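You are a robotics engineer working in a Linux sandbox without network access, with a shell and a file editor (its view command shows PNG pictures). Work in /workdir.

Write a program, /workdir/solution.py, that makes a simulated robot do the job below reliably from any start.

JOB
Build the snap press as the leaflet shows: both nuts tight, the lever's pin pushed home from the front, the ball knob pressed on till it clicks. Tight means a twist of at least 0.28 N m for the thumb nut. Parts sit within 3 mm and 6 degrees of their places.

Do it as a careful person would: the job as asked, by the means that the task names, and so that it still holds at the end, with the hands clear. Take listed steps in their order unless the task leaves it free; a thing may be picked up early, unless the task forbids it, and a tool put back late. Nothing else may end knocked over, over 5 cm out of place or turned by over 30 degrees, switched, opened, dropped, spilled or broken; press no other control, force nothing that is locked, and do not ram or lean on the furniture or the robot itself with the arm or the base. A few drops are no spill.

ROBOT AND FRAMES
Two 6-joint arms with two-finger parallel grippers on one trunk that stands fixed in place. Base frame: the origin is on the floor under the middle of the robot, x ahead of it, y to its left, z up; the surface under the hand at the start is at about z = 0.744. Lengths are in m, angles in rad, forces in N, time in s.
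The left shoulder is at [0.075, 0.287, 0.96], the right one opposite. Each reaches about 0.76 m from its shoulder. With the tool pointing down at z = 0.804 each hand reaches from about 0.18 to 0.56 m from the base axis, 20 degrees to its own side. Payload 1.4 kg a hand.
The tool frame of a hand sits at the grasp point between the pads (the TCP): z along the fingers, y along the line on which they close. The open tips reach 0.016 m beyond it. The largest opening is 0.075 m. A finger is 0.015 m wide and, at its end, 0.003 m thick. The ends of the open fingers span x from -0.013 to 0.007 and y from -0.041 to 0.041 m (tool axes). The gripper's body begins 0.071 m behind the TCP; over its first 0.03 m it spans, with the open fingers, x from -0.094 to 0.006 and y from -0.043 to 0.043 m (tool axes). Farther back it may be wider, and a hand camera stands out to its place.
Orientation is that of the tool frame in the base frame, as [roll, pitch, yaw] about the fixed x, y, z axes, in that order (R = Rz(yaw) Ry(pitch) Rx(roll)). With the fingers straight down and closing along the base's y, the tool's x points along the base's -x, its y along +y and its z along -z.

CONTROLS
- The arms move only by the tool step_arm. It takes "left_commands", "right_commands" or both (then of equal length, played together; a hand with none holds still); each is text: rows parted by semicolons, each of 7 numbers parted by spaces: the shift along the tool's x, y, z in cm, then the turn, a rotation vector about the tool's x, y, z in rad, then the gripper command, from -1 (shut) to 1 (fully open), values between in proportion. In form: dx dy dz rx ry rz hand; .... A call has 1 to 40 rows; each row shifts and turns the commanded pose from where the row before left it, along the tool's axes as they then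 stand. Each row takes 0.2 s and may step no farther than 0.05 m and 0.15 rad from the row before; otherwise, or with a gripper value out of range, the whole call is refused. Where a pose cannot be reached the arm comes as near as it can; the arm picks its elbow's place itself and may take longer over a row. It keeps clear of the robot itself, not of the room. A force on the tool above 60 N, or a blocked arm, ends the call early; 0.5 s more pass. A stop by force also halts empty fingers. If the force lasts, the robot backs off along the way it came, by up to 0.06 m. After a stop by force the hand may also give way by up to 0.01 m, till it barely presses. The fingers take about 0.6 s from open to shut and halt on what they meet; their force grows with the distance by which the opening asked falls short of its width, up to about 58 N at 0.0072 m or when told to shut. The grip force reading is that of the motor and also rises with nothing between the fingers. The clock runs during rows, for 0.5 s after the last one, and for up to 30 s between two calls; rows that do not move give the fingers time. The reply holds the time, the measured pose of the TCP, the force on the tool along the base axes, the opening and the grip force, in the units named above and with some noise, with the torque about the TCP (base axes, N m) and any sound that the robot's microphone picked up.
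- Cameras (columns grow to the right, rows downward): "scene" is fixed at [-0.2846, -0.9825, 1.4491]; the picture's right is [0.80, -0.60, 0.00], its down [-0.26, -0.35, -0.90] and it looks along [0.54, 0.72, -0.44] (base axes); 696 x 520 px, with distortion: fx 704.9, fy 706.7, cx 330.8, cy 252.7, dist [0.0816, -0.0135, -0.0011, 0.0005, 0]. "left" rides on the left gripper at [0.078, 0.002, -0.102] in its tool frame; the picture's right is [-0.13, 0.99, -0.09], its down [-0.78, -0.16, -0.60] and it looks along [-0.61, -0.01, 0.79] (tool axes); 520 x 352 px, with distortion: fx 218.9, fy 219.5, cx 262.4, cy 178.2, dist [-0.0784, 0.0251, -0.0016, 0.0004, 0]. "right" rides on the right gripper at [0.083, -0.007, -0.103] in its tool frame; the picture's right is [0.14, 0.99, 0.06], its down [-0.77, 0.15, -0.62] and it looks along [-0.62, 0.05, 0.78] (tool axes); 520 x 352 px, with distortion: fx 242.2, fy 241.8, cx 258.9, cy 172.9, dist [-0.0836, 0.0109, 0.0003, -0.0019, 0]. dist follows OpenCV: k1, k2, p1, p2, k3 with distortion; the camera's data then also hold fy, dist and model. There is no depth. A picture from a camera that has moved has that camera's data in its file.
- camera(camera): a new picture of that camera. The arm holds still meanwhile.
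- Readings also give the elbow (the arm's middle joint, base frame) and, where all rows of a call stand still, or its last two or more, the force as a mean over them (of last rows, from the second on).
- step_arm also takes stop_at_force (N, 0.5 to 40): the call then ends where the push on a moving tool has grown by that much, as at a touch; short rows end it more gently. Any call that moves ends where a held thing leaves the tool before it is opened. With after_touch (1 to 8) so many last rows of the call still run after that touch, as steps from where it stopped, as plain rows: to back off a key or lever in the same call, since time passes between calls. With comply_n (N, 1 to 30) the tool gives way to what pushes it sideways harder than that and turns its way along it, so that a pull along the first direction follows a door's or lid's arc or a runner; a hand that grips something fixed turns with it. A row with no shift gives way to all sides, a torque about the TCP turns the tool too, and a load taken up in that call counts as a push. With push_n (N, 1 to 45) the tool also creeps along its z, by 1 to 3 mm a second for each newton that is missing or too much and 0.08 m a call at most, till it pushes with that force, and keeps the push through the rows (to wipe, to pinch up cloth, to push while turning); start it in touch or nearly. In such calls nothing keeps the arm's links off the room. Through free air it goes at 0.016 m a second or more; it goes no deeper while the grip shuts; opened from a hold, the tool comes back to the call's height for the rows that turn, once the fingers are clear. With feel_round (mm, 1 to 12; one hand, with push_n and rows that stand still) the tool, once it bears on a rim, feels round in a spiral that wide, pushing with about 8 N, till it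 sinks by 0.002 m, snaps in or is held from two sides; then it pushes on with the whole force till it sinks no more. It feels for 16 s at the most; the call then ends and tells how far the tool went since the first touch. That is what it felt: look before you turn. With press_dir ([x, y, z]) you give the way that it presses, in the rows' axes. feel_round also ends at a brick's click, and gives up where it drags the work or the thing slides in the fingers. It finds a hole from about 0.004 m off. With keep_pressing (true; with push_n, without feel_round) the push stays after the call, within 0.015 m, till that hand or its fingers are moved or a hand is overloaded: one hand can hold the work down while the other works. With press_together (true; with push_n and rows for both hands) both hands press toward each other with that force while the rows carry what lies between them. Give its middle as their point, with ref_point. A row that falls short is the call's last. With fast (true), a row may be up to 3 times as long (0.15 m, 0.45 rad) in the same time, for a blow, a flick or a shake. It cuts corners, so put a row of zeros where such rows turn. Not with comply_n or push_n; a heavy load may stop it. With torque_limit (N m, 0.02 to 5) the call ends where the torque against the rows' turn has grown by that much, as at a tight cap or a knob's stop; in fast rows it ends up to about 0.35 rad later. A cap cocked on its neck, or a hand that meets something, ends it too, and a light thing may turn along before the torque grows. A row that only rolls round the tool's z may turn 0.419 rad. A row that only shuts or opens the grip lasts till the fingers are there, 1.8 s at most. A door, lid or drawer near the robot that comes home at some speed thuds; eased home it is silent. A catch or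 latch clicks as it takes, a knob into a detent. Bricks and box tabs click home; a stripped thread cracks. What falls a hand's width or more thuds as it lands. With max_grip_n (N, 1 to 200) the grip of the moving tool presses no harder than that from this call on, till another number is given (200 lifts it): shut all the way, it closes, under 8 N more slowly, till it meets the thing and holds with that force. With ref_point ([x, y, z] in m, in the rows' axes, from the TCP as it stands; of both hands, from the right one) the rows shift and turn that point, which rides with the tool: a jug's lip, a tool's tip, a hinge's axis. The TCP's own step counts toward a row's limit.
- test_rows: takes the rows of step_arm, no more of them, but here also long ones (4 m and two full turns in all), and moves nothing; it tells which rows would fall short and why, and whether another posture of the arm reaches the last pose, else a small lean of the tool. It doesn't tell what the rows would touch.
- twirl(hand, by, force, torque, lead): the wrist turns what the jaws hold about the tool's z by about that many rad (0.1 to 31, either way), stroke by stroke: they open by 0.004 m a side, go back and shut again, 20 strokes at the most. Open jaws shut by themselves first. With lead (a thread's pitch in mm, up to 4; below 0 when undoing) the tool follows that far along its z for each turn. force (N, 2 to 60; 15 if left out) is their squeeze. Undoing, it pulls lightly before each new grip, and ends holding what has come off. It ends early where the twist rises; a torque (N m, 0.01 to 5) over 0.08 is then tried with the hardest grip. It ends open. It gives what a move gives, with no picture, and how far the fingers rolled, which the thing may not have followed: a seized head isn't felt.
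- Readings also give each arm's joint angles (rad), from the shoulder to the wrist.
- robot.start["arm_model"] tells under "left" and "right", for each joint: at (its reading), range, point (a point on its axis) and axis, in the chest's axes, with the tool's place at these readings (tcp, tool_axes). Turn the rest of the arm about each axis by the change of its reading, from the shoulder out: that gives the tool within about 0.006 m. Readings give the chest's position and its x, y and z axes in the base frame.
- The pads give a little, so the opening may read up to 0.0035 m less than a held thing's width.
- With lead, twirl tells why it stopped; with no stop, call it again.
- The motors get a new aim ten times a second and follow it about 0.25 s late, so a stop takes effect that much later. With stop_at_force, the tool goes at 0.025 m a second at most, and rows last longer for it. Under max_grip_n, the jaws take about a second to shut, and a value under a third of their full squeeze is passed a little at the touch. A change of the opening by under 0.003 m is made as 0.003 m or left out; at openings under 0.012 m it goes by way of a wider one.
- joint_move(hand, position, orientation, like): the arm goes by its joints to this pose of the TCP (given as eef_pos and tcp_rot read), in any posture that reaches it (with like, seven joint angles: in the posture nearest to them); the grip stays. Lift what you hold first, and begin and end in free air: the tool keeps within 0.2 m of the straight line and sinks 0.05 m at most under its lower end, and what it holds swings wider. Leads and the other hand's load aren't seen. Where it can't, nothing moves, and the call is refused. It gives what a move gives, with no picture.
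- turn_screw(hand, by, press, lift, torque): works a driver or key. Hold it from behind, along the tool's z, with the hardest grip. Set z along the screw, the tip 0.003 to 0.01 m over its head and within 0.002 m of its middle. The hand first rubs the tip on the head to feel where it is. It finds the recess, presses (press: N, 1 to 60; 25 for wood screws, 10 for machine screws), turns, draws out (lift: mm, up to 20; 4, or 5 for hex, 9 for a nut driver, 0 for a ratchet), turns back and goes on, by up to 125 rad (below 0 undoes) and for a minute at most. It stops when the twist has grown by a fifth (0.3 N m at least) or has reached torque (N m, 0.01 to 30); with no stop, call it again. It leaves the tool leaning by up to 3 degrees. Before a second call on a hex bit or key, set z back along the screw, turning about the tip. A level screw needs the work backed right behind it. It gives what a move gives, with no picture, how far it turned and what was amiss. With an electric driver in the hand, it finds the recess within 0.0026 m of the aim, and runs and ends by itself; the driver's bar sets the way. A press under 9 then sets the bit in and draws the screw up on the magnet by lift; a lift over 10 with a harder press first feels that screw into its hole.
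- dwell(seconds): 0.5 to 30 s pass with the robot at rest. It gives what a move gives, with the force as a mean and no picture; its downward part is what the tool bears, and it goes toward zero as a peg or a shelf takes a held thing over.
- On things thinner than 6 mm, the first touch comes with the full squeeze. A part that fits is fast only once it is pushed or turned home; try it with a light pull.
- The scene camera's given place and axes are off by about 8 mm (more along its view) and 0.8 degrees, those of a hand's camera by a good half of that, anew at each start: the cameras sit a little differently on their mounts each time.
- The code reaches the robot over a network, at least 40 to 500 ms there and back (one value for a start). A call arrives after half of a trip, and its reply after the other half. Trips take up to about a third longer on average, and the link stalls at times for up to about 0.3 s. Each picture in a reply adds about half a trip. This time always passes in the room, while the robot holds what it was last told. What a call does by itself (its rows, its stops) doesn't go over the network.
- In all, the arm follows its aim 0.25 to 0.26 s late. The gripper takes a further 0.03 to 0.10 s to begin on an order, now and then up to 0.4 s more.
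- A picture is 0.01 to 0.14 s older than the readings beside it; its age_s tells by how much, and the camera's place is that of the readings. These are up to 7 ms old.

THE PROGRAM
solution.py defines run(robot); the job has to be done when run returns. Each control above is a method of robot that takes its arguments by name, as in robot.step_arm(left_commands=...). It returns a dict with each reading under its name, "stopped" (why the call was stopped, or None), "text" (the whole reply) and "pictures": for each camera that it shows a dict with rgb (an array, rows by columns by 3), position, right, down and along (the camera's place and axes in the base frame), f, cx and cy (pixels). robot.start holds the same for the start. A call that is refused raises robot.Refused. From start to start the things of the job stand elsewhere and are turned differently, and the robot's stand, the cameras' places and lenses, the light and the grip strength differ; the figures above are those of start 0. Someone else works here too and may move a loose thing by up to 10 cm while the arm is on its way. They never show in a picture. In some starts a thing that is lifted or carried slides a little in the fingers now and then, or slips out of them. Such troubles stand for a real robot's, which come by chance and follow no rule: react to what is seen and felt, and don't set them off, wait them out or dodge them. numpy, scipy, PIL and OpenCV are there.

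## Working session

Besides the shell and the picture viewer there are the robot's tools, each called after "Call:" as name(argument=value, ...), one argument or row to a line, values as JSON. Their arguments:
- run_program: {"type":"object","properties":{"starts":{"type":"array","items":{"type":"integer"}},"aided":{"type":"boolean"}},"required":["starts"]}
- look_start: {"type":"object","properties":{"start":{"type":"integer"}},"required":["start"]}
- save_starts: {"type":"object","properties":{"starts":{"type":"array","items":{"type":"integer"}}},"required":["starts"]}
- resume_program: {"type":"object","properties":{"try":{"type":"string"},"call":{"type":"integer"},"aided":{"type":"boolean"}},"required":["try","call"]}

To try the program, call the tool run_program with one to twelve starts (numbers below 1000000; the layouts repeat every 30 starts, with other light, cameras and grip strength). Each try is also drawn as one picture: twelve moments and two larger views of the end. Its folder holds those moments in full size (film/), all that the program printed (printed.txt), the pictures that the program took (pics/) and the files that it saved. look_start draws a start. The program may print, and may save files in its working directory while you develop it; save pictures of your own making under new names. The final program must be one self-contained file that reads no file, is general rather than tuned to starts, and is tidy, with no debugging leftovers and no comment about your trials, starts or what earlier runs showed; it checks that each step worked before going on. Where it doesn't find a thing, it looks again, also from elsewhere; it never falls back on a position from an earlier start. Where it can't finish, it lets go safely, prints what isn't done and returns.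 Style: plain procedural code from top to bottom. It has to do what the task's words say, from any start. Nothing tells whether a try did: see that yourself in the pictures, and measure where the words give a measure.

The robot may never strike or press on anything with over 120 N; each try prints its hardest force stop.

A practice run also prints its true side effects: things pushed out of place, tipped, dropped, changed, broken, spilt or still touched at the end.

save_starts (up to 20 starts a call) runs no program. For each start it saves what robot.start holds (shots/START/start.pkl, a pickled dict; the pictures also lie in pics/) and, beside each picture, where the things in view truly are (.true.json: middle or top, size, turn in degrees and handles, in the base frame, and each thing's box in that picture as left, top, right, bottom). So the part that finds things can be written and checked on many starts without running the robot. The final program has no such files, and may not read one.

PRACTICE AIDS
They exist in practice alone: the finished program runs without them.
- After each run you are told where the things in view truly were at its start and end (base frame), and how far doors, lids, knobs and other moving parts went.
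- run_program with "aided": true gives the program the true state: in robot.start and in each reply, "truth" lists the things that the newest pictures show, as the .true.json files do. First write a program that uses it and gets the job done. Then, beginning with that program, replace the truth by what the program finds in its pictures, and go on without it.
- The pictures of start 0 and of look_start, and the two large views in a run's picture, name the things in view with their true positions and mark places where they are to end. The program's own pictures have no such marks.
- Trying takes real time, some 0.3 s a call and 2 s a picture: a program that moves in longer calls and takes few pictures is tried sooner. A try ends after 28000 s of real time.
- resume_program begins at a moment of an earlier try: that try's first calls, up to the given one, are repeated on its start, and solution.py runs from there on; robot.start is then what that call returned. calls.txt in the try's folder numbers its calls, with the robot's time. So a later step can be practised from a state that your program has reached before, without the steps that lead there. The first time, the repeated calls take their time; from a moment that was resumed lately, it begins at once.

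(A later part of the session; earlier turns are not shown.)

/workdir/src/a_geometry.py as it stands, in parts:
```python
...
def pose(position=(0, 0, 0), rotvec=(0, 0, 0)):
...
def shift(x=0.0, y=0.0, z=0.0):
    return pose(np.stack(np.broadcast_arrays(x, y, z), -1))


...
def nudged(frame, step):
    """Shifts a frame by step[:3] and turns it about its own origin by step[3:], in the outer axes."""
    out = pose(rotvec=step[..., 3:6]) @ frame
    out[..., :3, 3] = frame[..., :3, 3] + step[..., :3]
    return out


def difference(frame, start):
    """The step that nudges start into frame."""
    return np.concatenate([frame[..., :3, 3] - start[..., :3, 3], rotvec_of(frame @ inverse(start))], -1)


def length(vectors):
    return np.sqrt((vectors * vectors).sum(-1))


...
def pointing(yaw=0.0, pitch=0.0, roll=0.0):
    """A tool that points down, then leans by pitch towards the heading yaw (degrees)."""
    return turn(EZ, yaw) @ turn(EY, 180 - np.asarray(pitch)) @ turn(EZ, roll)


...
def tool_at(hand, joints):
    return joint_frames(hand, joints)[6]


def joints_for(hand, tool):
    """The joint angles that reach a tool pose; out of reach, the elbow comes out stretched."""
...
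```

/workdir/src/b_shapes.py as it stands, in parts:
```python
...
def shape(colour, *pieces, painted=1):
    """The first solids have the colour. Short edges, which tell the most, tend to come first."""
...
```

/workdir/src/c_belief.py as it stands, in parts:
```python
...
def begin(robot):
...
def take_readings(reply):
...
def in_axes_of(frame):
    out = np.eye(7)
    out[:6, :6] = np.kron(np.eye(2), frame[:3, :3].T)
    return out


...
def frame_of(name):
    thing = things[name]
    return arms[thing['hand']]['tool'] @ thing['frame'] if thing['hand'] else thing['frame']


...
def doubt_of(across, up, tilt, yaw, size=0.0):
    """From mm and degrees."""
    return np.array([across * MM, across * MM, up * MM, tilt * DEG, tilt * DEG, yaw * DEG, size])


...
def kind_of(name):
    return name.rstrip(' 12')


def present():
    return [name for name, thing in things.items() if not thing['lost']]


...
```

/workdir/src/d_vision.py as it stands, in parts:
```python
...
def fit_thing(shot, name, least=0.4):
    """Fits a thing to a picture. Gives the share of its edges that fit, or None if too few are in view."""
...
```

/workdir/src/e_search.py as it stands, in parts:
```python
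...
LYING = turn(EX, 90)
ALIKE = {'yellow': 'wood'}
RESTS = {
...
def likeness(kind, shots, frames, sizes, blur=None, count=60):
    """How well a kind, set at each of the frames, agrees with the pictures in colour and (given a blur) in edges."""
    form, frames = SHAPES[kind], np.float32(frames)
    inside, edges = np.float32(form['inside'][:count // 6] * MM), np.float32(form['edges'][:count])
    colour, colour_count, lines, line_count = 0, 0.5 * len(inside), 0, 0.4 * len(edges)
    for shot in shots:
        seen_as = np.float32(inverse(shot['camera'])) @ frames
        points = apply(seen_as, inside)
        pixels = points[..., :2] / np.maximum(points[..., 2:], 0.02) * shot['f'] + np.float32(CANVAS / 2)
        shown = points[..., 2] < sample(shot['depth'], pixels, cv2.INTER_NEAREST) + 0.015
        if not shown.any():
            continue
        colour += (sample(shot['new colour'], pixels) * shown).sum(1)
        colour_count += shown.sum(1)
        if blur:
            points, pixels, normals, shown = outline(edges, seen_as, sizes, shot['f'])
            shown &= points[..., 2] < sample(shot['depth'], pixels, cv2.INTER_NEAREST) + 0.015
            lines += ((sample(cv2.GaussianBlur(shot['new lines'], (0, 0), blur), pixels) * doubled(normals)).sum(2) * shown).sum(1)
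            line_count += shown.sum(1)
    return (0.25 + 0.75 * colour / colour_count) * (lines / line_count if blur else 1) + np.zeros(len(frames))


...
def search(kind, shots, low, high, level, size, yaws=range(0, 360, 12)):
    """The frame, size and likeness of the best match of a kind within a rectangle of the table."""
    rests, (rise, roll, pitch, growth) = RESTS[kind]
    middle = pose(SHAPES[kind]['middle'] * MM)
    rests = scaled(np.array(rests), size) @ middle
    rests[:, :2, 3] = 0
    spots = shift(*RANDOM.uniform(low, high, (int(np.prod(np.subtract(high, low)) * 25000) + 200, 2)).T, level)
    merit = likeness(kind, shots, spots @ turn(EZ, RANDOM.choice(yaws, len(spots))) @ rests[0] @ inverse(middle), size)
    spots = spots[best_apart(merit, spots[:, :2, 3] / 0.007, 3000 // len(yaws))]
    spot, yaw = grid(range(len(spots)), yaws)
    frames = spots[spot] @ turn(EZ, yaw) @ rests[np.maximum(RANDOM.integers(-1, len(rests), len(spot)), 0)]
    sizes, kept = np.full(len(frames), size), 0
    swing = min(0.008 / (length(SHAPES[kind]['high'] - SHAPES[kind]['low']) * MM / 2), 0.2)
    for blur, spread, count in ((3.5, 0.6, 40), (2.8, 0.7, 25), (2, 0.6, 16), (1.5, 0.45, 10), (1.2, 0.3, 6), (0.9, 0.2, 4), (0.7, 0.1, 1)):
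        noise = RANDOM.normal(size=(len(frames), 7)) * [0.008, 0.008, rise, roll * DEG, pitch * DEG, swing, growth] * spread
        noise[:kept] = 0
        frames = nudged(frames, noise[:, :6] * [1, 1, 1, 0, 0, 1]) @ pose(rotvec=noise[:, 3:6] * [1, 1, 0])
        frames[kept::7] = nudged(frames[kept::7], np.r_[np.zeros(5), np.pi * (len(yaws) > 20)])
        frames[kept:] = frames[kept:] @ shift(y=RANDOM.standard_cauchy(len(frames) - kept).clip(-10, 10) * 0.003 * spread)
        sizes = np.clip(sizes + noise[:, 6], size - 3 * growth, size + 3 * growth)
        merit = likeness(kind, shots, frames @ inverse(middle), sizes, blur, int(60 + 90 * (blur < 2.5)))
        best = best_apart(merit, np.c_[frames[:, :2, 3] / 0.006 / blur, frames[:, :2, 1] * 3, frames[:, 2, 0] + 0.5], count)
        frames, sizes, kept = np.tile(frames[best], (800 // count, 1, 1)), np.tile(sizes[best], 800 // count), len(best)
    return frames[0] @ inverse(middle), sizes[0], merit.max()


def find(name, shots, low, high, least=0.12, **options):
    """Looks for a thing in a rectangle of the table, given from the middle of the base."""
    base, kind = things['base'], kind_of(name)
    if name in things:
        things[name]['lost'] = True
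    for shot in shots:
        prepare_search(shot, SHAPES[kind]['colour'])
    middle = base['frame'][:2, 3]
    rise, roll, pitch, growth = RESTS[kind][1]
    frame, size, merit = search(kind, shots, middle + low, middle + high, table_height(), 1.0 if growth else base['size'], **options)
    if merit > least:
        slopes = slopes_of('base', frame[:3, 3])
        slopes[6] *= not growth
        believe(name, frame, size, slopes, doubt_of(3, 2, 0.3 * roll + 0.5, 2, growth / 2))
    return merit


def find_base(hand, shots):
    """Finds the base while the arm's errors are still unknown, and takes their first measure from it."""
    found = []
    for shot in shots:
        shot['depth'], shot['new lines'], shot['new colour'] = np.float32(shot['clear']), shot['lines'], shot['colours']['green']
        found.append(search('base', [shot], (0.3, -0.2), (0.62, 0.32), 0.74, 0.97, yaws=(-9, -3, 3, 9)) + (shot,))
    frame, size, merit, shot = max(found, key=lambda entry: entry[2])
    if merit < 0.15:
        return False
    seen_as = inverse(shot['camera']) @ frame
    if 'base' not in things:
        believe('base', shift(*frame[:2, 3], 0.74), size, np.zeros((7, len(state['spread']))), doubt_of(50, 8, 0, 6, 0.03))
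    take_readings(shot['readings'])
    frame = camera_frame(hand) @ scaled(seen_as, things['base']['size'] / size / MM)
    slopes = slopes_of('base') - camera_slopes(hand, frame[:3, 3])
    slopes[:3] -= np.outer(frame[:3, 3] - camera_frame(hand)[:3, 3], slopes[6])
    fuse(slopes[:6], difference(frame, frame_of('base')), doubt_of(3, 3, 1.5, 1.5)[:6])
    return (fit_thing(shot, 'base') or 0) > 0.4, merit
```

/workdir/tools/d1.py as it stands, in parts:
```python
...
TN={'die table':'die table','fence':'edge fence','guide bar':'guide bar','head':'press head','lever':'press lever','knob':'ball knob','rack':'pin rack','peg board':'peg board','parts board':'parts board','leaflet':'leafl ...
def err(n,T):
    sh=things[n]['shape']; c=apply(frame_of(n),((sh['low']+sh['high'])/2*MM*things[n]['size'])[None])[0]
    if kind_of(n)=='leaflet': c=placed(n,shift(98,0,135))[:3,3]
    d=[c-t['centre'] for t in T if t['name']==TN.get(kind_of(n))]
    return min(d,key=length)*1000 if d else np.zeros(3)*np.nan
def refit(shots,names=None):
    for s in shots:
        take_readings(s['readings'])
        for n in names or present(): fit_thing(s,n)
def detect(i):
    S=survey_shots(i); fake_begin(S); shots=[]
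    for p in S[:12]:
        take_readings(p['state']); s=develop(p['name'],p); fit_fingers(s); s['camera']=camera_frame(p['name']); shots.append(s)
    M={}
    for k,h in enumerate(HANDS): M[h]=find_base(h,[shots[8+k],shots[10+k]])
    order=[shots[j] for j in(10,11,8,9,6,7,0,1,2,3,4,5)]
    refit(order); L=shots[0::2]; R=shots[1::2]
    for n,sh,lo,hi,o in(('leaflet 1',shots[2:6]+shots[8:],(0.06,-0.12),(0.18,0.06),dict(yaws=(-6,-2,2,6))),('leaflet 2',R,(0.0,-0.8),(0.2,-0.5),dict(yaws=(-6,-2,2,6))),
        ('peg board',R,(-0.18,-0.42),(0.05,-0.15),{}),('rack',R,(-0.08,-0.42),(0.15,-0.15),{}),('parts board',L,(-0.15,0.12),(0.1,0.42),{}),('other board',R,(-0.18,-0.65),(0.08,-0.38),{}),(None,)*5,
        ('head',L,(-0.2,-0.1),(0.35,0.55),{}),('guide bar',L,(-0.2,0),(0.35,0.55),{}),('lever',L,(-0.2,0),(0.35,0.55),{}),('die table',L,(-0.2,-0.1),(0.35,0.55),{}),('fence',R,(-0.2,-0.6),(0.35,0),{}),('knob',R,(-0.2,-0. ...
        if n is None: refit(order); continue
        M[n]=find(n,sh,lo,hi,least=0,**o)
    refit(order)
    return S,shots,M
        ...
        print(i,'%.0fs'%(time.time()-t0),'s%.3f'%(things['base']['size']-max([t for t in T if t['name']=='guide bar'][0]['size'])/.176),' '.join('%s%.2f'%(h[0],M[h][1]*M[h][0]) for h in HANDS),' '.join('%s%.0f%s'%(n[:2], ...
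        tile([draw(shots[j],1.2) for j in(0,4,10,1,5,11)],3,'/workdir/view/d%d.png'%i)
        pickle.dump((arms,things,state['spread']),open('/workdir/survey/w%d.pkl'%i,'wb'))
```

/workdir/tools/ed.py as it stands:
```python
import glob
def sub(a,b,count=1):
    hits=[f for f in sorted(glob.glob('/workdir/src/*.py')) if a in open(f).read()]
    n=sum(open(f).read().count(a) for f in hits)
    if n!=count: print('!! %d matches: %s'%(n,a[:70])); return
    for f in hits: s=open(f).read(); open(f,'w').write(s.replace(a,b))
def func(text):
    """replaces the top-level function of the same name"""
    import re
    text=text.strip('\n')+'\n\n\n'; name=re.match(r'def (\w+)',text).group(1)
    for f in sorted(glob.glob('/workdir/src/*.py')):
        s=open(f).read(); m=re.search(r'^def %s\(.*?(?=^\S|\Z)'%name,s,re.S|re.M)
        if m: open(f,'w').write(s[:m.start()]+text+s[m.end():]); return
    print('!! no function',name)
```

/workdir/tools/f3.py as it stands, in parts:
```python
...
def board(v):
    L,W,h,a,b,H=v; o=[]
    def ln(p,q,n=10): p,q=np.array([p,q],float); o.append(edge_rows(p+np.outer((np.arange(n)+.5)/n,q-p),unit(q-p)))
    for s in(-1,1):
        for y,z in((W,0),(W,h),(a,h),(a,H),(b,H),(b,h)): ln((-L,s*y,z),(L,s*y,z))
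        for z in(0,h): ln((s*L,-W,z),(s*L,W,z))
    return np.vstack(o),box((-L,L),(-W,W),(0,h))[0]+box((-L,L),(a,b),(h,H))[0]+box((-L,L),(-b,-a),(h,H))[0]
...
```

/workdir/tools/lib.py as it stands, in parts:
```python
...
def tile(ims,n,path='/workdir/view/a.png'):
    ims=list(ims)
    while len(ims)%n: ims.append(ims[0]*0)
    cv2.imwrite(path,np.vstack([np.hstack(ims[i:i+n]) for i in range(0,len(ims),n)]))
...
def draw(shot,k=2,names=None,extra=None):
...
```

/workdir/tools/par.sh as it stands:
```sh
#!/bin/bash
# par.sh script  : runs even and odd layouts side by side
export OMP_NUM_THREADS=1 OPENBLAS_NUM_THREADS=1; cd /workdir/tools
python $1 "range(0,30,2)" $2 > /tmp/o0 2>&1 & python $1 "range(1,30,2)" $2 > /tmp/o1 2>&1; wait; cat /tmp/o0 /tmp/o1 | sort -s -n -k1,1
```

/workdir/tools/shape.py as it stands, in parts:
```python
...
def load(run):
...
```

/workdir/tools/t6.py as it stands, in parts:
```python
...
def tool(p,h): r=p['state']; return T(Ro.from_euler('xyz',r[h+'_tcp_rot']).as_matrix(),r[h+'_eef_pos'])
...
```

```bash
cd /workdir/tools; python - <<'E'
from ed import *
func('''
def best_apart(merit, marks, count):
    """The best entries whose marks lie at least 1 apart."""
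    merit, chosen = merit.copy(), []
    while len(chosen) < count and merit.max() > -1:
        chosen.append(merit.argmax())
        merit[length(marks - marks[chosen[-1]]) < 1] = -1
    return chosen
''')
sub("best_apart(merit, spots[:, :2, 3] / 0.007, 3000 // len(yaws))","best_apart(merit, spots[:, :2, 3] / 0.008, 3000 // len(yaws))")
sub("np.c_[frames[:, :2, 3] / 0.006 / blur, frames[:, :2, 1] * 3, frames[:, 2, 0] + 0.5], count)","np.c_[frames[:, :2, 3] / 0.015, frames[:, :3, 1] * 5, frames[:, 2, 0] * 1.5], count)")
sub("((3.5, 0.6, 40), (2.8, 0.7, 25), (2, 0.6, 16), (1.5, 0.45, 10), (1.2, 0.3, 6), (0.9, 0.2, 4), (0.7, 0.1, 1))","SEARCH_ROUNDS")
sub("ALIKE = {","SEARCH_ROUNDS = ((3.5, 0.6, 40), (2.8, 0.7, 25), (2, 0.6, 16), (1.6, 0.45, 10), (1.3, 0.3, 7), (1, 0.2, 4), (0.8, 0.15, 3), (0.7, 0.08, 1))\nALIKE = {")
sub("int(60 + 90 * (blur < 2.5))","int(np.clip(220 / blur, 60, 220))")
sub("(0.25 + 0.75 * colour / colour_count)","(0.15 + 0.85 * colour / colour_count)")
s=open('d1.py').read()
s=s.replace("('peg board',R,(-0.18,-0.42),(0.05,-0.15),{}),('rack',R,(-0.08,-0.42),(0.15,-0.15),{}),","('rack',R,(-0.06,-0.42),(0.15,-0.15),{}),('peg board',R,(-0.18,-0.42),(0.05,-0.15),{}),")
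s=s.replace("        tile([draw(shots[j],1.2) for j in(0,4,10,1,5,11)],3,","        tile([draw(shots[j],1.3) for j in(0,8,10)],3,")
open('d1.py','w').write(s.replace("e>(9 if","e>(16 if"))
E
./par.sh d1.py | grep '!'; python - <<'E'
from lib import *
import collections
Z=collections.defaultdict(list)
for i in range(30):
    a,t,_=pickle.load(open('/workdir/survey/w%d.pkl'%i,'rb')); B=t['base']['frame']
    for n in t:
        F=t[n]['frame']; Z[n].append(np.r_[(F[:2,3]-B[:2,3]*(n!='base'))*1000,(np.arctan2(F[1,0],F[0,0])/DEG+90)%180-90])
for n in Z: print(n,*np.percentile(Z[n],[0,10,90,100],axis=0).round().T)
E
```

```text
    print(i,'%.0fs'%(time.time()-t0),'s%.3f'%(things['base']['size']-max([t for t in T if t['name']=='guide bar'][0]['size'])/.176),' '.join('%s%.2f'%(h[0],M[h][1]*M[h][0]) for h in HANDS),' '.join('%s%.0f%s'%(n[:2],M[n]*100,'!%.0f'%e if e>(16 if n[:3] not in('lea','peg','par') else 18) and n!='leaflet 2' else '') for n in present() if n in M for e in [length(err(n,T)-err('rack',T))]),flush=True)
    print(i,'%.0fs'%(time.time()-t0),'s%.3f'%(things['base']['size']-max([t for t in T if t['name']=='guide bar'][0]['size'])/.176),' '.join('%s%.2f'%(h[0],M[h][1]*M[h][0]) for h in HANDS),' '.join('%s%.0f%s'%(n[:2],M[n]*100,'!%.0f'%e if e>(16 if n[:3] not in('lea','peg','par') else 18) and n!='leaflet 2' else '') for n in present() if n in M for e in [length(err(n,T)-err('rack',T))]),flush=True)
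    print(i,'%.0fs'%(time.time()-t0),'s%.3f'%(things['base']['size']-max([t for t in T if t['name']=='guide bar'][0]['size'])/.176),' '.join('%s%.2f'%(h[0],M[h][1]*M[h][0]) for h in HANDS),' '.join('%s%.0f%s'%(n[:2],M[n]*100,'!%.0f'%e if e>(16 if n[:3] not in('lea','peg','par') else 18) and n!='leaflet 2' else '') for n in present() if n in M for e in [length(err(n,T)-err('rack',T))]),flush=True)
    print(i,'%.0fs'%(time.time()-t0),'s%.3f'%(things['base']['size']-max([t for t in T if t['name']=='guide bar'][0]['size'])/.176),' '.join('%s%.2f'%(h[0],M[h][1]*M[h][0]) for h in HANDS),' '.join('%s%.0f%s'%(n[:2],M[n]*100,'!%.0f'%e if e>(16 if n[:3] not in('lea','peg','par') else 18) and n!='leaflet 2' else '') for n in present() if n in M for e in [length(err(n,T)-err('rack',T))]),flush=True)
base [355. 389. 494. 514.] [-70. -33. 140. 161.] [-8. -4.  4.  6.]
leaflet 1 [ 95. 105. 116. 128.] [-64. -22.  13.  25.] [-8. -4.  4.  7.]
leaflet 2 [ 14.  64. 164. 179.] [-714. -706. -685. -679.] [-8. -4.  4.  6.]
peg board [-72. -59.  44.  66.] [-321. -293. -213. -169.] [-19. -12.  12.  24.]
rack [-80.  26.  74.  86.] [-328. -312. -217. -203.] [-27. -13.  16.  22.]
parts board [-77. -57.   3.  25.] [194. 236. 315. 328.] [-28. -21.  17.  76.]
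other board [-114.  -77.    3.   28.] [-566. -554. -496. -489.] [-79. -55.  60.  78.]
head [-106.  -85.  145.  200.] [-39.  64. 378. 398.] [-88. -61.  74.  86.]
guide bar [-173. -127.  -82.  -48.] [181. 235. 338. 352.] [-19. -15.  23.  39.]
lever [-98. -59.  46. 264.] [177. 227. 402. 434.] [-28. -17.  36.  69.]
die table [-120.   -2.  255.  281.] [ 94. 159. 364. 422.] [-89. -79.  85.  89.]
fence [-164. -119.  220.  264.] [-458. -446. -281. -158.] [-90. -75.  74.  84.]
knob [-151. -143.  -97.   15.] [-307. -267. -134. -121.] [-90. -75.  86.  90.]
```

```bash
cd /workdir/tools; tail -4 /tmp/o0 | cut -c1-200; grep -n "def best_apart" -A12 ../src/e_search.py | head -30
```

```text
  File "/workdir/tools/d1.py", line 30, in <genexpr>
    print(i,'%.0fs'%(time.time()-t0),'s%.3f'%(things['base']['size']-max([t for t in T if t['name']=='guide bar'][0]['size'])/.176),' '.join('%s%.2f'%(h[0],M[h][1]*M[h][0]) for h in HANDS),' '.join('%
                                                                                                                                                            ~~~~^^^
TypeError: 'bool' object is not subscriptable
63:def best_apart(merit, marks, count):
64-    """The best entries whose marks lie at least 1 apart."""
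65-    merit, chosen = merit.copy(), []
66-    while len(chosen) < count and merit.max() > -1:
67-        chosen.append(merit.argmax())
68-        merit[length(marks - marks[chosen[-1]]) < 1] = -1
69-    return chosen
70-
71-
72-def search(kind, shots, low, high, level, size, yaws=range(0, 360, 12)):
73-    """The frame, size and likeness of the best match of a kind within a rectangle of the table."""
74-    rests, (rise, roll, pitch, growth) = RESTS[kind]
75-    middle = pose(SHAPES[kind]['middle'] * MM)
```

```bash
cd /workdir/tools; python - <<'E'
from ed import *
sub("if merit < 0.15:","if merit < 0.07:")
sub("level, size, yaws=range(0, 360, 12)):","level, size, yaws=range(0, 360, 12), height=None):")
sub("    middle = pose(SHAPES[kind]['middle'] * MM)\n","    if height:\n        rests, rise, roll, pitch = [shift(z=height)], 0.001, 0, 0\n    middle = pose(SHAPES[kind]['middle'] * MM)\n")
sub("3000 // len(yaws))","min(3000 // len(yaws), 400))")
sub("doubt_of(3, 2, 0.3 * roll + 0.5, 2, growth / 2))","doubt_of(2, 0.3, 1, 0) if 'height' in options else doubt_of(3, 2 * (roll > 0), 0.4 * roll, 2, growth / 2))")
s=open('d1.py').read()
s=s.replace("('rack',R,(-0.06,-0.42),(0.15,-0.15),{}),('peg board',R,(-0.18,-0.42),(0.05,-0.15),{}),","*[(n,R,(-0.14,-0.45),(0.06,-0.1),dict(height=24,yaws=[0])) for n in PEG],('peg board',R,None,None,{}),('rack',R,(-0.02,-0.4),(0.15,-0.15),{}),*[(n,R,None,None,dict(height=36,yaws=[0])) for n in('lower die','ram','pin')],")
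s=s.replace("        M[n]=find(","""        if lo is None:
            c,w=(np.mean([frame_of(k)[:2,3] for k in PEG],0),0.015) if n=='peg board' else (frame_of('rack')[:2,3],np.abs(frame_of('rack')[:2,1])*0.06+0.005)
            c=c-frame_of('base')[:2,3]; lo,hi=c-w,c+w
        M[n]=find(""").replace("def err(","PEG=('spring 1','spring 2','nut 1','nut 2')\ndef err(").replace("(0.0,-0.8),(0.2,-0.5)","(0.0,-0.76),(0.2,-0.62)")
open('d1.py','w').write(s)
E
./par.sh d1.py | grep '!' | cut -c1-200
```

```text
0 20s s-0.007 l0.12 r0.17 le37 le24 sp39 sp27 nu25 nu25 pe24 ra31 lo21 ra21 pi10 pa25!27 ot27 he13!22 gu25!20 le14!20 di29!20 fe17 kn44
1 21s s-0.008 l0.22 r0.22 le39 le34 sp32 sp22 nu34 nu27 pe21 ra29 lo13 ra18 pi6 pa16!21 ot19 he21 gu41 le24 di34 fe19 kn62
3 21s s-0.004 l0.19 r0.19 le31 le22 sp27 sp26 nu32 nu26!80 pe28 ra28 lo6 ra25 pi12 pa16 ot25 he11 gu29 le20!24 di33 fe25 kn58
5 22s s-0.008 l0.21 r0.21 le39 le27 sp39 sp33 nu42 nu36 pe46 ra51 lo28 ra24 pi12 pa22 ot35 he36 gu31 le22!17 di29 fe34 kn65
6 21s s-0.003 l0.17 r0.19 le41 le34 sp47 sp45 nu25!104 nu24 pe20 ra43 lo6!115 ra15 pi12 pa15!22 ot20 he18 gu38!19 le20!19 di38!22 fe30 kn70
8 21s s-0.008 l0.21 r0.21 le50 le26 sp47 sp48 nu27 nu25!93 pe34 ra39 lo5 ra19 pi15 pa25 ot27 he33 gu39 le29 di29 fe32 kn53
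10 22s s-0.005 l0.18 r0.16 le35 le36 sp51 sp51 nu31 nu30 pe24 ra44 lo20 ra21 pi9 pa7!39 ot29 he20 gu41 le22 di32 fe26 kn62
11 22s s-0.009 l0.19 r0.19 le33 le29 sp40 sp33 nu23 nu22!105 pe27 ra39 lo4!54 ra15 pi4 pa17 ot32 he23 gu38 le20 di49 fe47 kn65
13 21s s-0.004 l0.21 r0.22 le51 le41 sp51 sp40 nu32 nu28 pe29 ra31 lo23 ra27 pi14 pa21 ot20 he26 gu25 le17!20 di32 fe40 kn63
14 21s s-0.006 l0.15 r0.15 le40 le32 sp55 sp47 nu29 nu25!108 pe30 ra31 lo5!112 ra10 pi7 pa13 ot24 he14 gu35 le19!178 di33 fe39 kn66
18 21s s-0.002 l0.21 r0.21 le23 le21 sp24 sp22!76 nu28!86 nu20 pe21 ra35 lo6 ra13 pi8 pa13 ot26 he18 gu34 le23 di36 fe17 kn33
19 22s s-0.009 l0.11 r0.18 le37 le30 sp39 sp38 nu24!80 nu21 pe20 ra37 lo4!57 ra13 pi4 pa8 ot21 he16 gu32 le14 di29 fe25 kn60
20 21s s0.002 l0.17 r0.18 le25 le32 sp53 sp44 nu33 nu32 pe27 ra40 lo29 ra24 pi13 pa12 ot26 he19 gu30 le21!22 di36 fe40 kn50
21 22s s-0.003 l0.19 r0.20 le31 le29 sp57 sp56 nu29 nu23!95 pe31 ra40 lo6 ra13 pi10 pa13 ot29 he18 gu40 le23 di26 fe41 kn43
22 20s s-0.007 l0.16 r0.15 le39 le22 sp41 sp36 nu22 nu13 pe20 ra34 lo20 ra14 pi8 pa16 ot21 he15 gu36 le20!179 di43 fe41 kn31
24 22s s-0.009 l0.21 r0.17 le25 le45 sp26 sp23 nu42 nu34 pe31 ra55 lo31 ra23 pi9 pa11 ot31 he17!20 gu30!17 le22!18 di38!20 fe20 kn68
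25 20s s-0.007 l0.13 r0.17 le31 le28 sp34 sp24 nu14!92 nu12 pe13 ra13 lo4!55 ra11 pi2!56 pa10 ot20 he14!31 gu37!29 le17!32 di27!30 fe12 kn54
26 22s s-0.003 l0.21 r0.20 le33 le43 sp42 sp42 nu41 nu36 pe37 ra41 lo24 ra14 pi8 pa27!24 ot41 he15 gu35 le18!17 di26 fe33 kn58
27 21s s-0.005 l0.19 r0.20 le31 le26 sp47 sp29 nu35 nu22 pe34 ra42 lo25 ra19 pi13 pa18 ot21 he18 gu21 le21!245 di34 fe38 kn39
28 20s s-0.004 l0.20 r0.22 le28!26 le25 sp38 sp33 nu30 nu28 pe28 ra41 lo22 ra18 pi8 pa13 ot25 he33 gu40 le26 di18 fe26 kn45
29 22s s0.002 l0.19 r0.16 le37 le41 sp31 sp17 nu24!102 nu19 pe27 ra21 lo6!79 ra13 pi11 pa24 ot19 he27 gu25 le28 di26 fe20 kn57
```

```bash
cd /workdir/tools; python - <<'E'
from ed import *
s=open('d1.py').read()
s=s.replace("for n in PEG],('peg board',R,None,None,{}),","for n in PEG[:2]],('peg board',R,None,None,{}),*[(n,R,None,None,dict(height=24,yaws=[0])) for n in PEG[2:]],")
s=s.replace("(np.mean([frame_of(k)[:2,3] for k in PEG],0),0.015) if n=='peg board' else (frame_of('rack')[:2,3],np.abs(frame_of('rack')[:2,1])*0.06+0.005)","(np.mean([frame_of(k)[:2,3] for k in PEG[:2]],0),np.array([0.02,0.05])) if n=='peg board' else (frame_of(b:='peg board' if n in PEG else 'rack')[:2,3],np.abs(frame_of(b)[:2,1])*(SHAPES[b]['high'][1]-22)*MM+0.005)")
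s=s.replace("for n in names or present(): fit_thing(s,n)","for n in names or present():\n            if kind_of(n) not in('leaflet','parts board','other board'): fit_thing(s,n)")
s=s.replace("tile([draw(shots[j],1.3) for j in(0,8,10)],3,","tile([draw(shots[j],1.15) for j in(0,10,3)],3,")
open('d1.py','w').write(s)
E
./par.sh d1.py | grep '!' | cut -c1-200; python -c "
import cv2,numpy as np
cv2.imwrite('../view/a.png',np.vstack([cv2.imread('../view/d%d.png'%i)[130:] for i in (25,14,27,19)]))"
```

```text
3 21s s-0.000 l0.19 r0.19 le32 le21 sp26 sp26 pe28 nu28 nu22 ra29 lo21 ra25 pi10 pa16 ot24 he16 gu31 le18!29 di46 fe36 kn68
5 21s s-0.003 l0.21 r0.21 le39 le26 sp39 sp35 pe44 nu39 nu36 ra51 lo26 ra24 pi12 pa22 ot35 he33 gu38 le22!19 di30 fe35 kn63
6 21s s-0.003 l0.22 r0.19 le43 le35 sp44 sp45 pe18 nu23 nu17 ra41 lo24 ra25 pi13 pa10!57 ot19 he18 gu45 le24 di38 fe31 kn71
8 21s s-0.006 l0.19 r0.23 le44 le26 sp45 sp44 pe30 nu21 nu17 ra36 lo19 ra14 pi14 pa23 ot27 he36 gu40 le31 di30!20 fe36 kn54
10 22s s-0.000 l0.18 r0.16 le33 le36 sp46 sp46 pe21 nu25 nu24 ra44 lo21 ra20 pi9 pa7!51 ot28 he29 gu48 le28 di42 fe39 kn70
11 22s s-0.011 l0.19 r0.17 le32 le30 sp40 sp34 pe26 nu23 nu17 ra39 lo20 ra16 pi11 pa17 ot32 he22 gu42 le20!17 di47 fe38 kn65
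16 20s s-0.005 l0.21 r0.20 le39 le23 sp48 sp39 pe23 nu41 nu31 ra50 lo27 ra25 pi12 pa11!22 ot23 he25 gu42 le22 di44 fe38 kn66
19 21s s-0.007 l0.11 r0.18 le35 le31 sp46 sp41 pe20 nu21 nu17 ra39 lo19 ra16 pi13 pa7!35 ot22 he24 gu29 le14 di39 fe27 kn62
21 21s s-0.003 l0.22 r0.20 le30 le33 sp56 sp51 pe29 nu28 nu19 ra42 lo26 ra14 pi12 pa12 ot29 he12!38 gu42 le22 di28 fe43 kn43
25 19s s-0.002 l0.17 r0.17 le34 le27 sp33 sp29 pe16 nu16 nu13 ra15 lo17 ra9 pi4 pa12 ot21 he28 gu39 le22!176 di37 fe12 kn55
26 21s s0.000 l0.18 r0.22 le33 le41 sp43 sp41 pe35 nu37 nu33 ra40 lo23 ra13 pi8 pa25!18 ot41 he22 gu35 le31 di35 fe36 kn57
29 22s s0.007 l0.19 r0.16 le33 le39 sp29 sp15 pe27 nu19 nu10 ra23 lo23 ra11 pi9 pa24 ot19 he26 gu28 le16!361 di23 fe26 kn57
```

View /workdir/view/a.png

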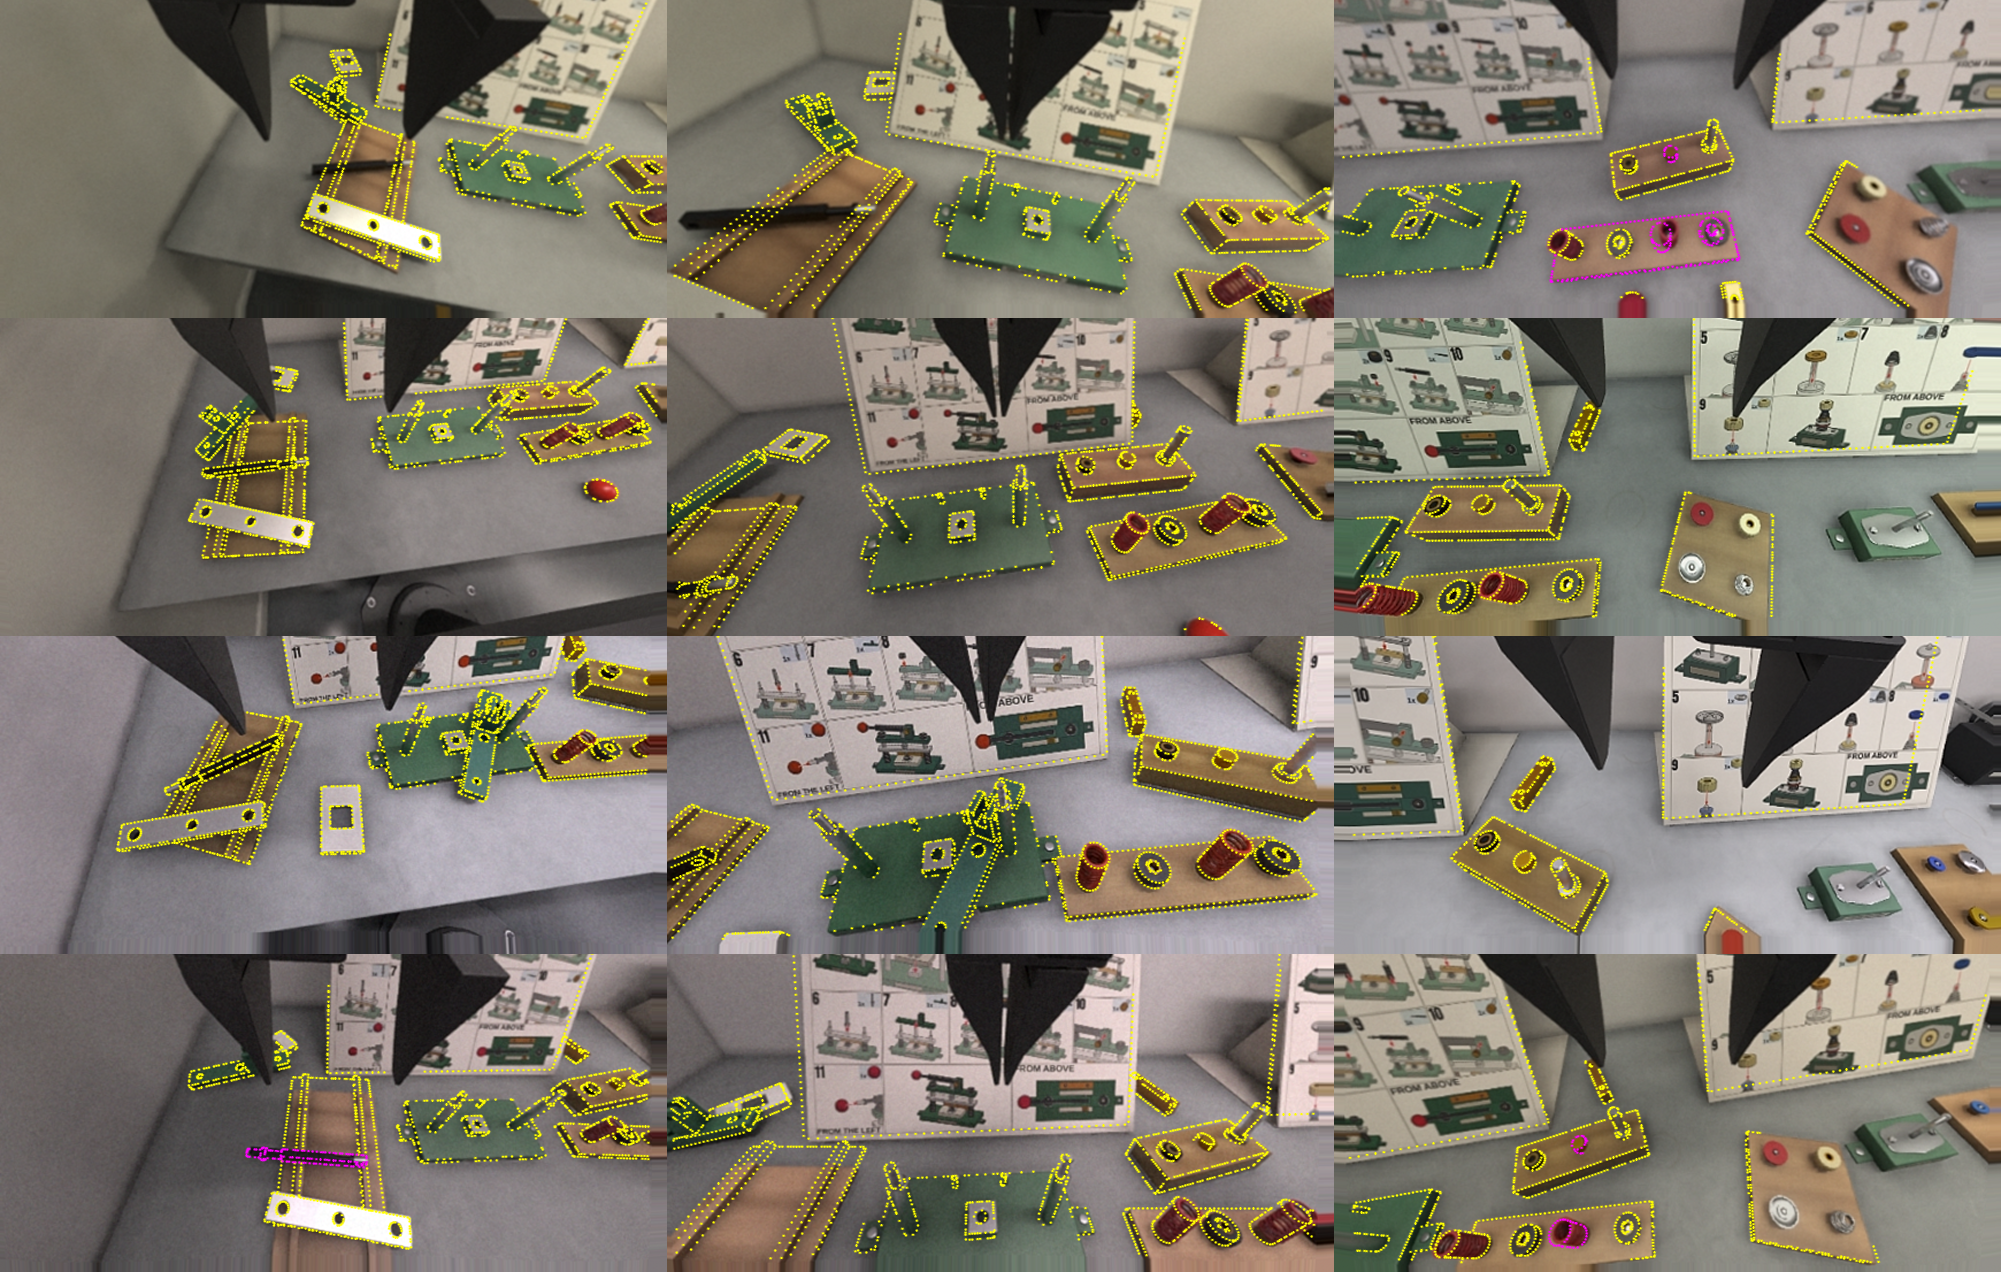

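```bash
cd /workdir
cat > src/f_motion.py <<'E'
# ---------------------------------------------------------------- moving
# A joint rests anywhere within its friction's play around its command. So commands lead the wanted
# angles by a bias and by that play, both of which are learnt from the moves made in free air.

FRICTION = np.array([0.003, 0.009, 0.009, 0.005, 0.005, 0.005])


def begin_motion():
    for arm in arms.values():
        arm.update(aim=arm['read'], opening=OPEN, bias=np.zeros(6), friction=FRICTION.copy(), heading=np.zeros(6))


def joints_wanted(hand, tool):
    """The joint readings at which the tool truly has this pose."""
    errors = arms[hand]['errors']
    step = errors[10:16] + errors[17:23] + np.zeros(tool.shape[:-2] + (6,))
    step[..., :3] += np.cross(errors[13:16], tool[..., :3, 3] - FOOT[hand])
    return joints_for(hand, nudged(tool, -step)) - arms[hand]['to_joints'] @ errors


def command(hand, aims, **options):
    """Sends commanded tool poses as rows."""
    arm, rows = arms[hand], []
    for aim in aims:
        step = difference(aim, arm['aim'])
        count = int(max(length(step[:3]) / 0.048, length(step[3:]) / 0.145)) + 1
        for _ in range(count):
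            local = in_axes_of(arm['aim'])[:6, :6] @ step / count
            rows.append(' '.join('%.6f' % value for value in (*local[:3] * 100, *local[3:], 2 * arm['opening'] / OPEN - 1)))
            arm['aim'] = nudged(arm['aim'], step / count)
    for first in range(0, len(rows), 40):
        reply = state['robot'].step_arm(**{hand + '_commands': ';'.join(rows[first:first + 40])}, **options)
        take_readings(reply)
        if reply['stopped'] or 'out of reach' in reply['text']:
            arm['aim'] = arm['read']
            return False
    return True


def follow(hand, path, **options):
    """Takes the joints through these readings, one a row."""
    arm, aims = arms[hand], []
    before = last = arm['joints']
    for joints in path:
        arm['heading'] = np.where(np.abs(joints - last) > 0.0003, np.sign(joints - last), 0)
        aims.append(joints + arm['bias'] + arm['heading'] * arm['friction'])
        last = joints
    if not command(hand, tool_at(hand, np.array(aims + aims[-1:])), **options):
        return False
    short = last - arm['joints']
    arm['bias'] = np.clip(arm['bias'] + 0.7 * short, -0.04, 0.04)
    arm['friction'] = np.clip(arm['friction'] + 0.15 * short * arm['heading'], 0.2 * FRICTION, 3 * FRICTION)
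    return True


def between(start, end, stride):
    count = int(np.max(np.abs(end - start) / stride)) + 1
    return start + np.outer(np.arange(1, count + 1) / count, end - start)


E
cat > solution.py <<'E'
import sys; sys.path.insert(0,'/workdir/tools')
from lib import *
def run(robot):
    begin(robot); begin_motion(); L=[]
    for h,p,R in(('right',(0.45,-0.1,0.93),pointing(25,28)),('left',(0.42,0.2,0.93),pointing(-90,25))):
        a=arms[h]; G=shift(*p)@R
        for k in range(7):
            goal=nudged(G,RANDOM.normal(size=6)*[1,1,1,0,0,0]*(0.02 if k<3 else 0.002)); o=[]
            for it in range(5):
                q0=a['joints']; follow(h,between(a['joints'],joints_wanted(h,goal),0.08)); d=difference(a['tool'],goal)
                L.append((h,q0,joints_for(h,a['aim']),a['joints'],joints_wanted(h,goal)))
                o.append('%.2f/%.1f'%(length(d[:3])*1000,length(d[3:])/DEG))
            print(h[0],*o,(a['bias']*1000).round(),(a['friction']*1000).round(1))
    pickle.dump(L,open('L.pkl','wb'))
E
```

```text
(no output)
```

Call:
run_program(
  starts=[2,5],
  aided=true,
)

```text
start 2: the program ran to its end; ended at 102 s after 70 calls; force stops 0; side effects: none; picture: runs/013_start2/film.png
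truly, at the start (base frame, m): die table middle [0.451, 0.172, 0.752], turned -159.0 degrees; edge fence middle [0.556, -0.412, 0.759], turned -179.0 degrees; lower die middle [0.55, -0.139, 0.78], turned -171.0 degrees; return spring middle [0.434, -0.124, 0.794], turned -70.0 degrees; return spring middle [0.472, -0.229, 0.794], turned -70.0 degrees; guide bar middle [0.388, 0.337, 0.769], turned -89.0 degrees; ram middle [0.583, -0.25, 0.799], turned -10.0 degrees; press head middle [0.614, 0.387, 0.774], turned -74.0 degrees; press lever middle [0.46, 0.355, 0.772], turned -89.0 degrees; pivot pin middle [0.567, -0.195, 0.775], turned -4.0 degrees; thumb nut middle [0.453, -0.176, 0.776], turned 80.0 degrees; thumb nut middle [0.491, -0.281, 0.776], turned 68.0 degrees; ball knob middle [0.381, -0.209, 0.761], turned -163.0 degrees; peg board middle [0.462, -0.202, 0.76], turned -70.0 degrees; pin rack middle [0.567, -0.195, 0.763], turned -74.0 degrees; parts board middle [0.468, 0.339, 0.754], turned -89.0 degrees
truly, at the end (base frame, m): die table middle [0.451, 0.172, 0.752], turned -159.0 degrees; edge fence middle [0.556, -0.412, 0.759], turned -179.0 degrees; lower die middle [0.55, -0.139, 0.78], turned -171.0 degrees; return spring middle [0.434, -0.124, 0.794], turned -70.0 degrees; return spring middle [0.472, -0.229, 0.794], turned -70.0 degrees; guide bar middle [0.388, 0.337, 0.769], turned -89.0 degrees; ram middle [0.583, -0.25, 0.799], turned -10.0 degrees; press head middle [0.614, 0.387, 0.774], turned -74.0 degrees; press lever middle [0.46, 0.355, 0.772], turned -89.0 degrees; pivot pin middle [0.567, -0.195, 0.775], turned -4.0 degrees; thumb nut middle [0.453, -0.176, 0.776], turned 80.0 degrees; thumb nut middle [0.491, -0.281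, 0.776], turned 68.0 degrees; ball knob middle [0.381, -0.209, 0.761], turned -163.0 degrees; peg board middle [0.462, -0.202, 0.76], turned -70.0 degrees; pin rack middle [0.567, -0.195, 0.763], turned -74.0 degrees; parts board middle [0.468, 0.339, 0.754], turned -89.0 degrees
r 6.45/1.2 1.01/0.2 1.03/0.5 2.14/0.1 2.05/0.2 [ 0. -1.  5. -5.  0.  0.] [1.9 8.4 6.3 3.5 4.3 4.8]
r 1.51/0.4 0.74/0.3 0.62/0.2 1.77/0.3 0.52/0.2 [-2. -3.  0.  1.  4. -1.] [1.5 9.5 8.2 5.6 3.2 3.9]
r 1.80/0.4 1.22/0.2 1.33/0.1 2.07/0.3 3.25/0.1 [-3. -5. -4.  2. -1. -1.] [1.4 9.9 4.  1.9 2.7 3.2]
r 2.39/0.6 0.41/0.2 0.48/0.2 0.75/0.1 1.04/0.1 [-2. -2. -2.  3.  1. -2.] [ 1.3 10.6  3.5  3.6  2.7  3.5]
r 2.02/0.1 2.11/0.2 1.26/0.3 2.46/0.5 1.62/0.3 [ 1. -4. -1. -0. -0. -1.] [ 1.6 10.4  4.5  2.7  2.7  3.2]
r 2.18/0.1 1.29/0.2 0.73/0.2 1.38/0.2 1.20/0.3 [-3. -4.  3. -4.  1. -2.] [ 2.4 10.2  3.9  1.8  3.8  3.4]
r 0.17/0.3 1.13/0.4 1.10/0.0 1.07/0.1 0.79/0.2 [-3. -5.  7. -6.  3. -2.] [ 1.3 10.1  4.3  2.7  2.2  2.7]
l 2.78/0.7 2.67/0.7 1.59/0.3 2.50/0.4 1.00/0.1 [ 1. -3.  3. -6.  0.  0.] [3.  8.5 7.3 2.7 4.9 4.8]
l 0.32/0.4 0.54/0.4 0.69/0.2 1.68/0.1 0.80/0.2 [ 1. -3.  1. -2. -1. -1.] [2.9 9.4 6.8 2.6 5.8 4.3]
l 0.75/0.2 0.67/0.2 0.96/0.2 0.78/0.1 2.84/0.4 [-0. -5. -0. -4.  0. -3.] [3.3 9.3 6.4 3.8 6.8 4.5]
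l 1.56/0.3 0.94/0.1 1.45/0.3 0.77/0.5 0.69/0.3 [ 2. -2. -2.  1. -2.  3.] [2.4 9.6 6.2 4.1 5.7 3.7]
l 0.83/0.1 1.11/0.3 0.88/0.2 0.37/0.1 0.84/0.5 [-2.  2. -5.  1.  2. -3.] [3.  8.6 5.  3.2 4.8 3.3]
l 1.16/0.5 2.01/0.2 1.10/0.3 1.26/0.3 1.39/0.2 [-2. -0. -3.  1.  2.  0.] [1.8 8.2 5.8 4.3 4.7 2.1]
l 0.60/0.1 0.67/0.1 1.20/0.3 1.09/0.1 0.89/0.2 [ 3. -2. -5.  3. -0.  0.] [2.4 7.9 5.9 4.5 5.1 2.2]

start 5: the program ran to its end; ended at 94 s after 70 calls; force stops 0; side effects: none; picture: runs/013_start5/film.png
truly, at the start (base frame, m): die table middle [0.73, 0.428, 0.744], turned 178.0 degrees; edge fence middle [0.337, -0.399, 0.75], turned 130.0 degrees; lower die middle [0.516, -0.176, 0.77], turned 54.0 degrees; return spring middle [0.434, -0.167, 0.784], turned -95.0 degrees; return spring middle [0.424, -0.274, 0.784], turned -95.0 degrees; guide bar middle [0.395, 0.351, 0.76], turned 92.0 degrees; ram middle [0.521, -0.287, 0.789], turned -22.0 degrees; press head middle [0.429, 0.157, 0.765], turned -151.0 degrees; press lever middle [0.478, 0.368, 0.762], turned -92.0 degrees; pivot pin middle [0.519, -0.231, 0.765], turned 46.0 degrees; thumb nut middle [0.429, -0.221, 0.766], turned -55.0 degrees; thumb nut middle [0.419, -0.328, 0.766], turned -78.0 degrees; ball knob middle [0.338, -0.164, 0.752], turned -51.0 degrees; tension disc middle [0.382, -0.505, 0.764], turned -39.0 degrees; felt washer middle [0.42, -0.457, 0.764], turned -39.0 degrees; cone spring middle [0.427, -0.541, 0.77], turned -39.0 degrees
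truly, at the end (base frame, m): die table middle [0.73, 0.428, 0.744], turned 178.0 degrees; edge fence middle [0.337, -0.399, 0.75], turned 130.0 degrees; lower die middle [0.516, -0.176, 0.77], turned 54.0 degrees; return spring middle [0.434, -0.167, 0.784], turned -95.0 degrees; return spring middle [0.424, -0.274, 0.784], turned -95.0 degrees; guide bar middle [0.395, 0.351, 0.76], turned 92.0 degrees; ram middle [0.521, -0.287, 0.789], turned -22.0 degrees; press head middle [0.429, 0.157, 0.765], turned -151.0 degrees; press lever middle [0.478, 0.368, 0.762], turned -92.0 degrees; pivot pin middle [0.519, -0.231, 0.765], turned 46.0 degrees; thumb nut middle [0.429, -0.221, 0.766], turned -55.0 degrees; thumb nut middle [0.419, -0.328, 0.766], turned -78.0 degrees; ball knob middle [0.338, -0.164, 0.752], turned -51.0 degrees; pin rack middle [0.519, -0.231, 0.754], turned -87.0 degrees; peg board middle [0.427, -0.248, 0.751], turned -95.0 degrees; parts board middle [0.473, 0.347, 0.746], turned -92.0 degrees
r 6.83/1.3 2.88/0.6 1.22/0.4 2.62/0.5 4.18/0.6 [ 0. -2. -6.  3. -0.  3.] [1.7 9.4 6.2 3.5 2.  2.5]
r 1.48/0.2 0.47/0.3 1.14/0.3 0.63/0.2 2.11/0.1 [ 1. -1. -2.  1.  1.  3.] [1.2 8.9 3.6 2.2 3.2 2.6]
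r 2.36/0.3 1.32/0.3 2.14/0.7 0.53/0.3 0.49/0.2 [-2. -0. -1.  2.  0.  1.] [2.  8.8 4.8 1.8 2.7 3. ]
r 1.25/0.6 0.36/0.3 0.58/0.4 0.17/0.2 0.92/0.2 [-1. -3.  2. -1.  1. -0.] [2.1 8.9 3.8 1.  4.1 2.9]
r 2.01/0.4 0.66/0.2 0.55/0.2 1.51/0.4 1.42/0.4 [ 3. -2.  1. -3. -3.  1.] [1.9 8.8 3.4 1.  2.9 2.6]
r 1.00/0.1 0.68/0.2 0.47/0.3 1.28/0.4 2.79/0.3 [ 0.  1. -1.  1.  2. -0.] [ 1.4 10.3  3.7  1.9  1.5  1.2]
r 2.71/0.2 0.73/0.1 1.01/0.2 0.71/0.1 0.38/0.1 [ 2.  1. -4.  1. -1.  3.] [ 0.9 10.1  4.4  1.8  1.6  1. ]
l 3.94/0.7 0.76/0.3 1.19/0.4 0.86/0.3 1.00/0.2 [ 0.  2. -6.  1. -3.  1.] [2.3 8.6 7.4 2.4 4.9 4.4]
l 1.34/0.4 0.99/0.3 1.02/0.2 1.50/0.2 1.30/0.3 [-0.  0. -6.  5. -2.  2.] [2.3 9.4 7.3 2.7 3.7 3.1]
l 0.61/0.2 0.60/0.3 1.71/0.3 1.71/0.4 1.67/0.4 [-1. -1. -5.  1.  0. -0.] [ 1.8 10.1  7.8  3.8  3.6  2.6]
l 1.22/0.5 1.18/0.1 0.96/0.1 0.83/0.2 0.50/0.2 [-0.  1. -9. 10. -0.  6.] [ 2.  11.1  9.6  5.2  4.1  4.4]
l 1.76/0.2 1.13/0.3 2.20/0.5 2.57/0.4 4.28/0.6 [-0.  1. -4.  8. -1.  1.] [1.2 9.8 5.5 4.  3.5 3.6]
l 1.33/0.2 0.81/0.2 2.78/0.4 0.47/0.3 0.19/0.2 [ 0. -2.  6. -2. -0. -1.] [1.5 9.2 5.9 4.8 3.5 3.2]
l 1.97/0.2 2.37/0.5 2.65/0.5 0.79/0.1 0.62/0.3 [ 0.  0. -5.  5.  3.  0.] [1.5 9.3 5.1 3.8 2.8 3.4]
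```

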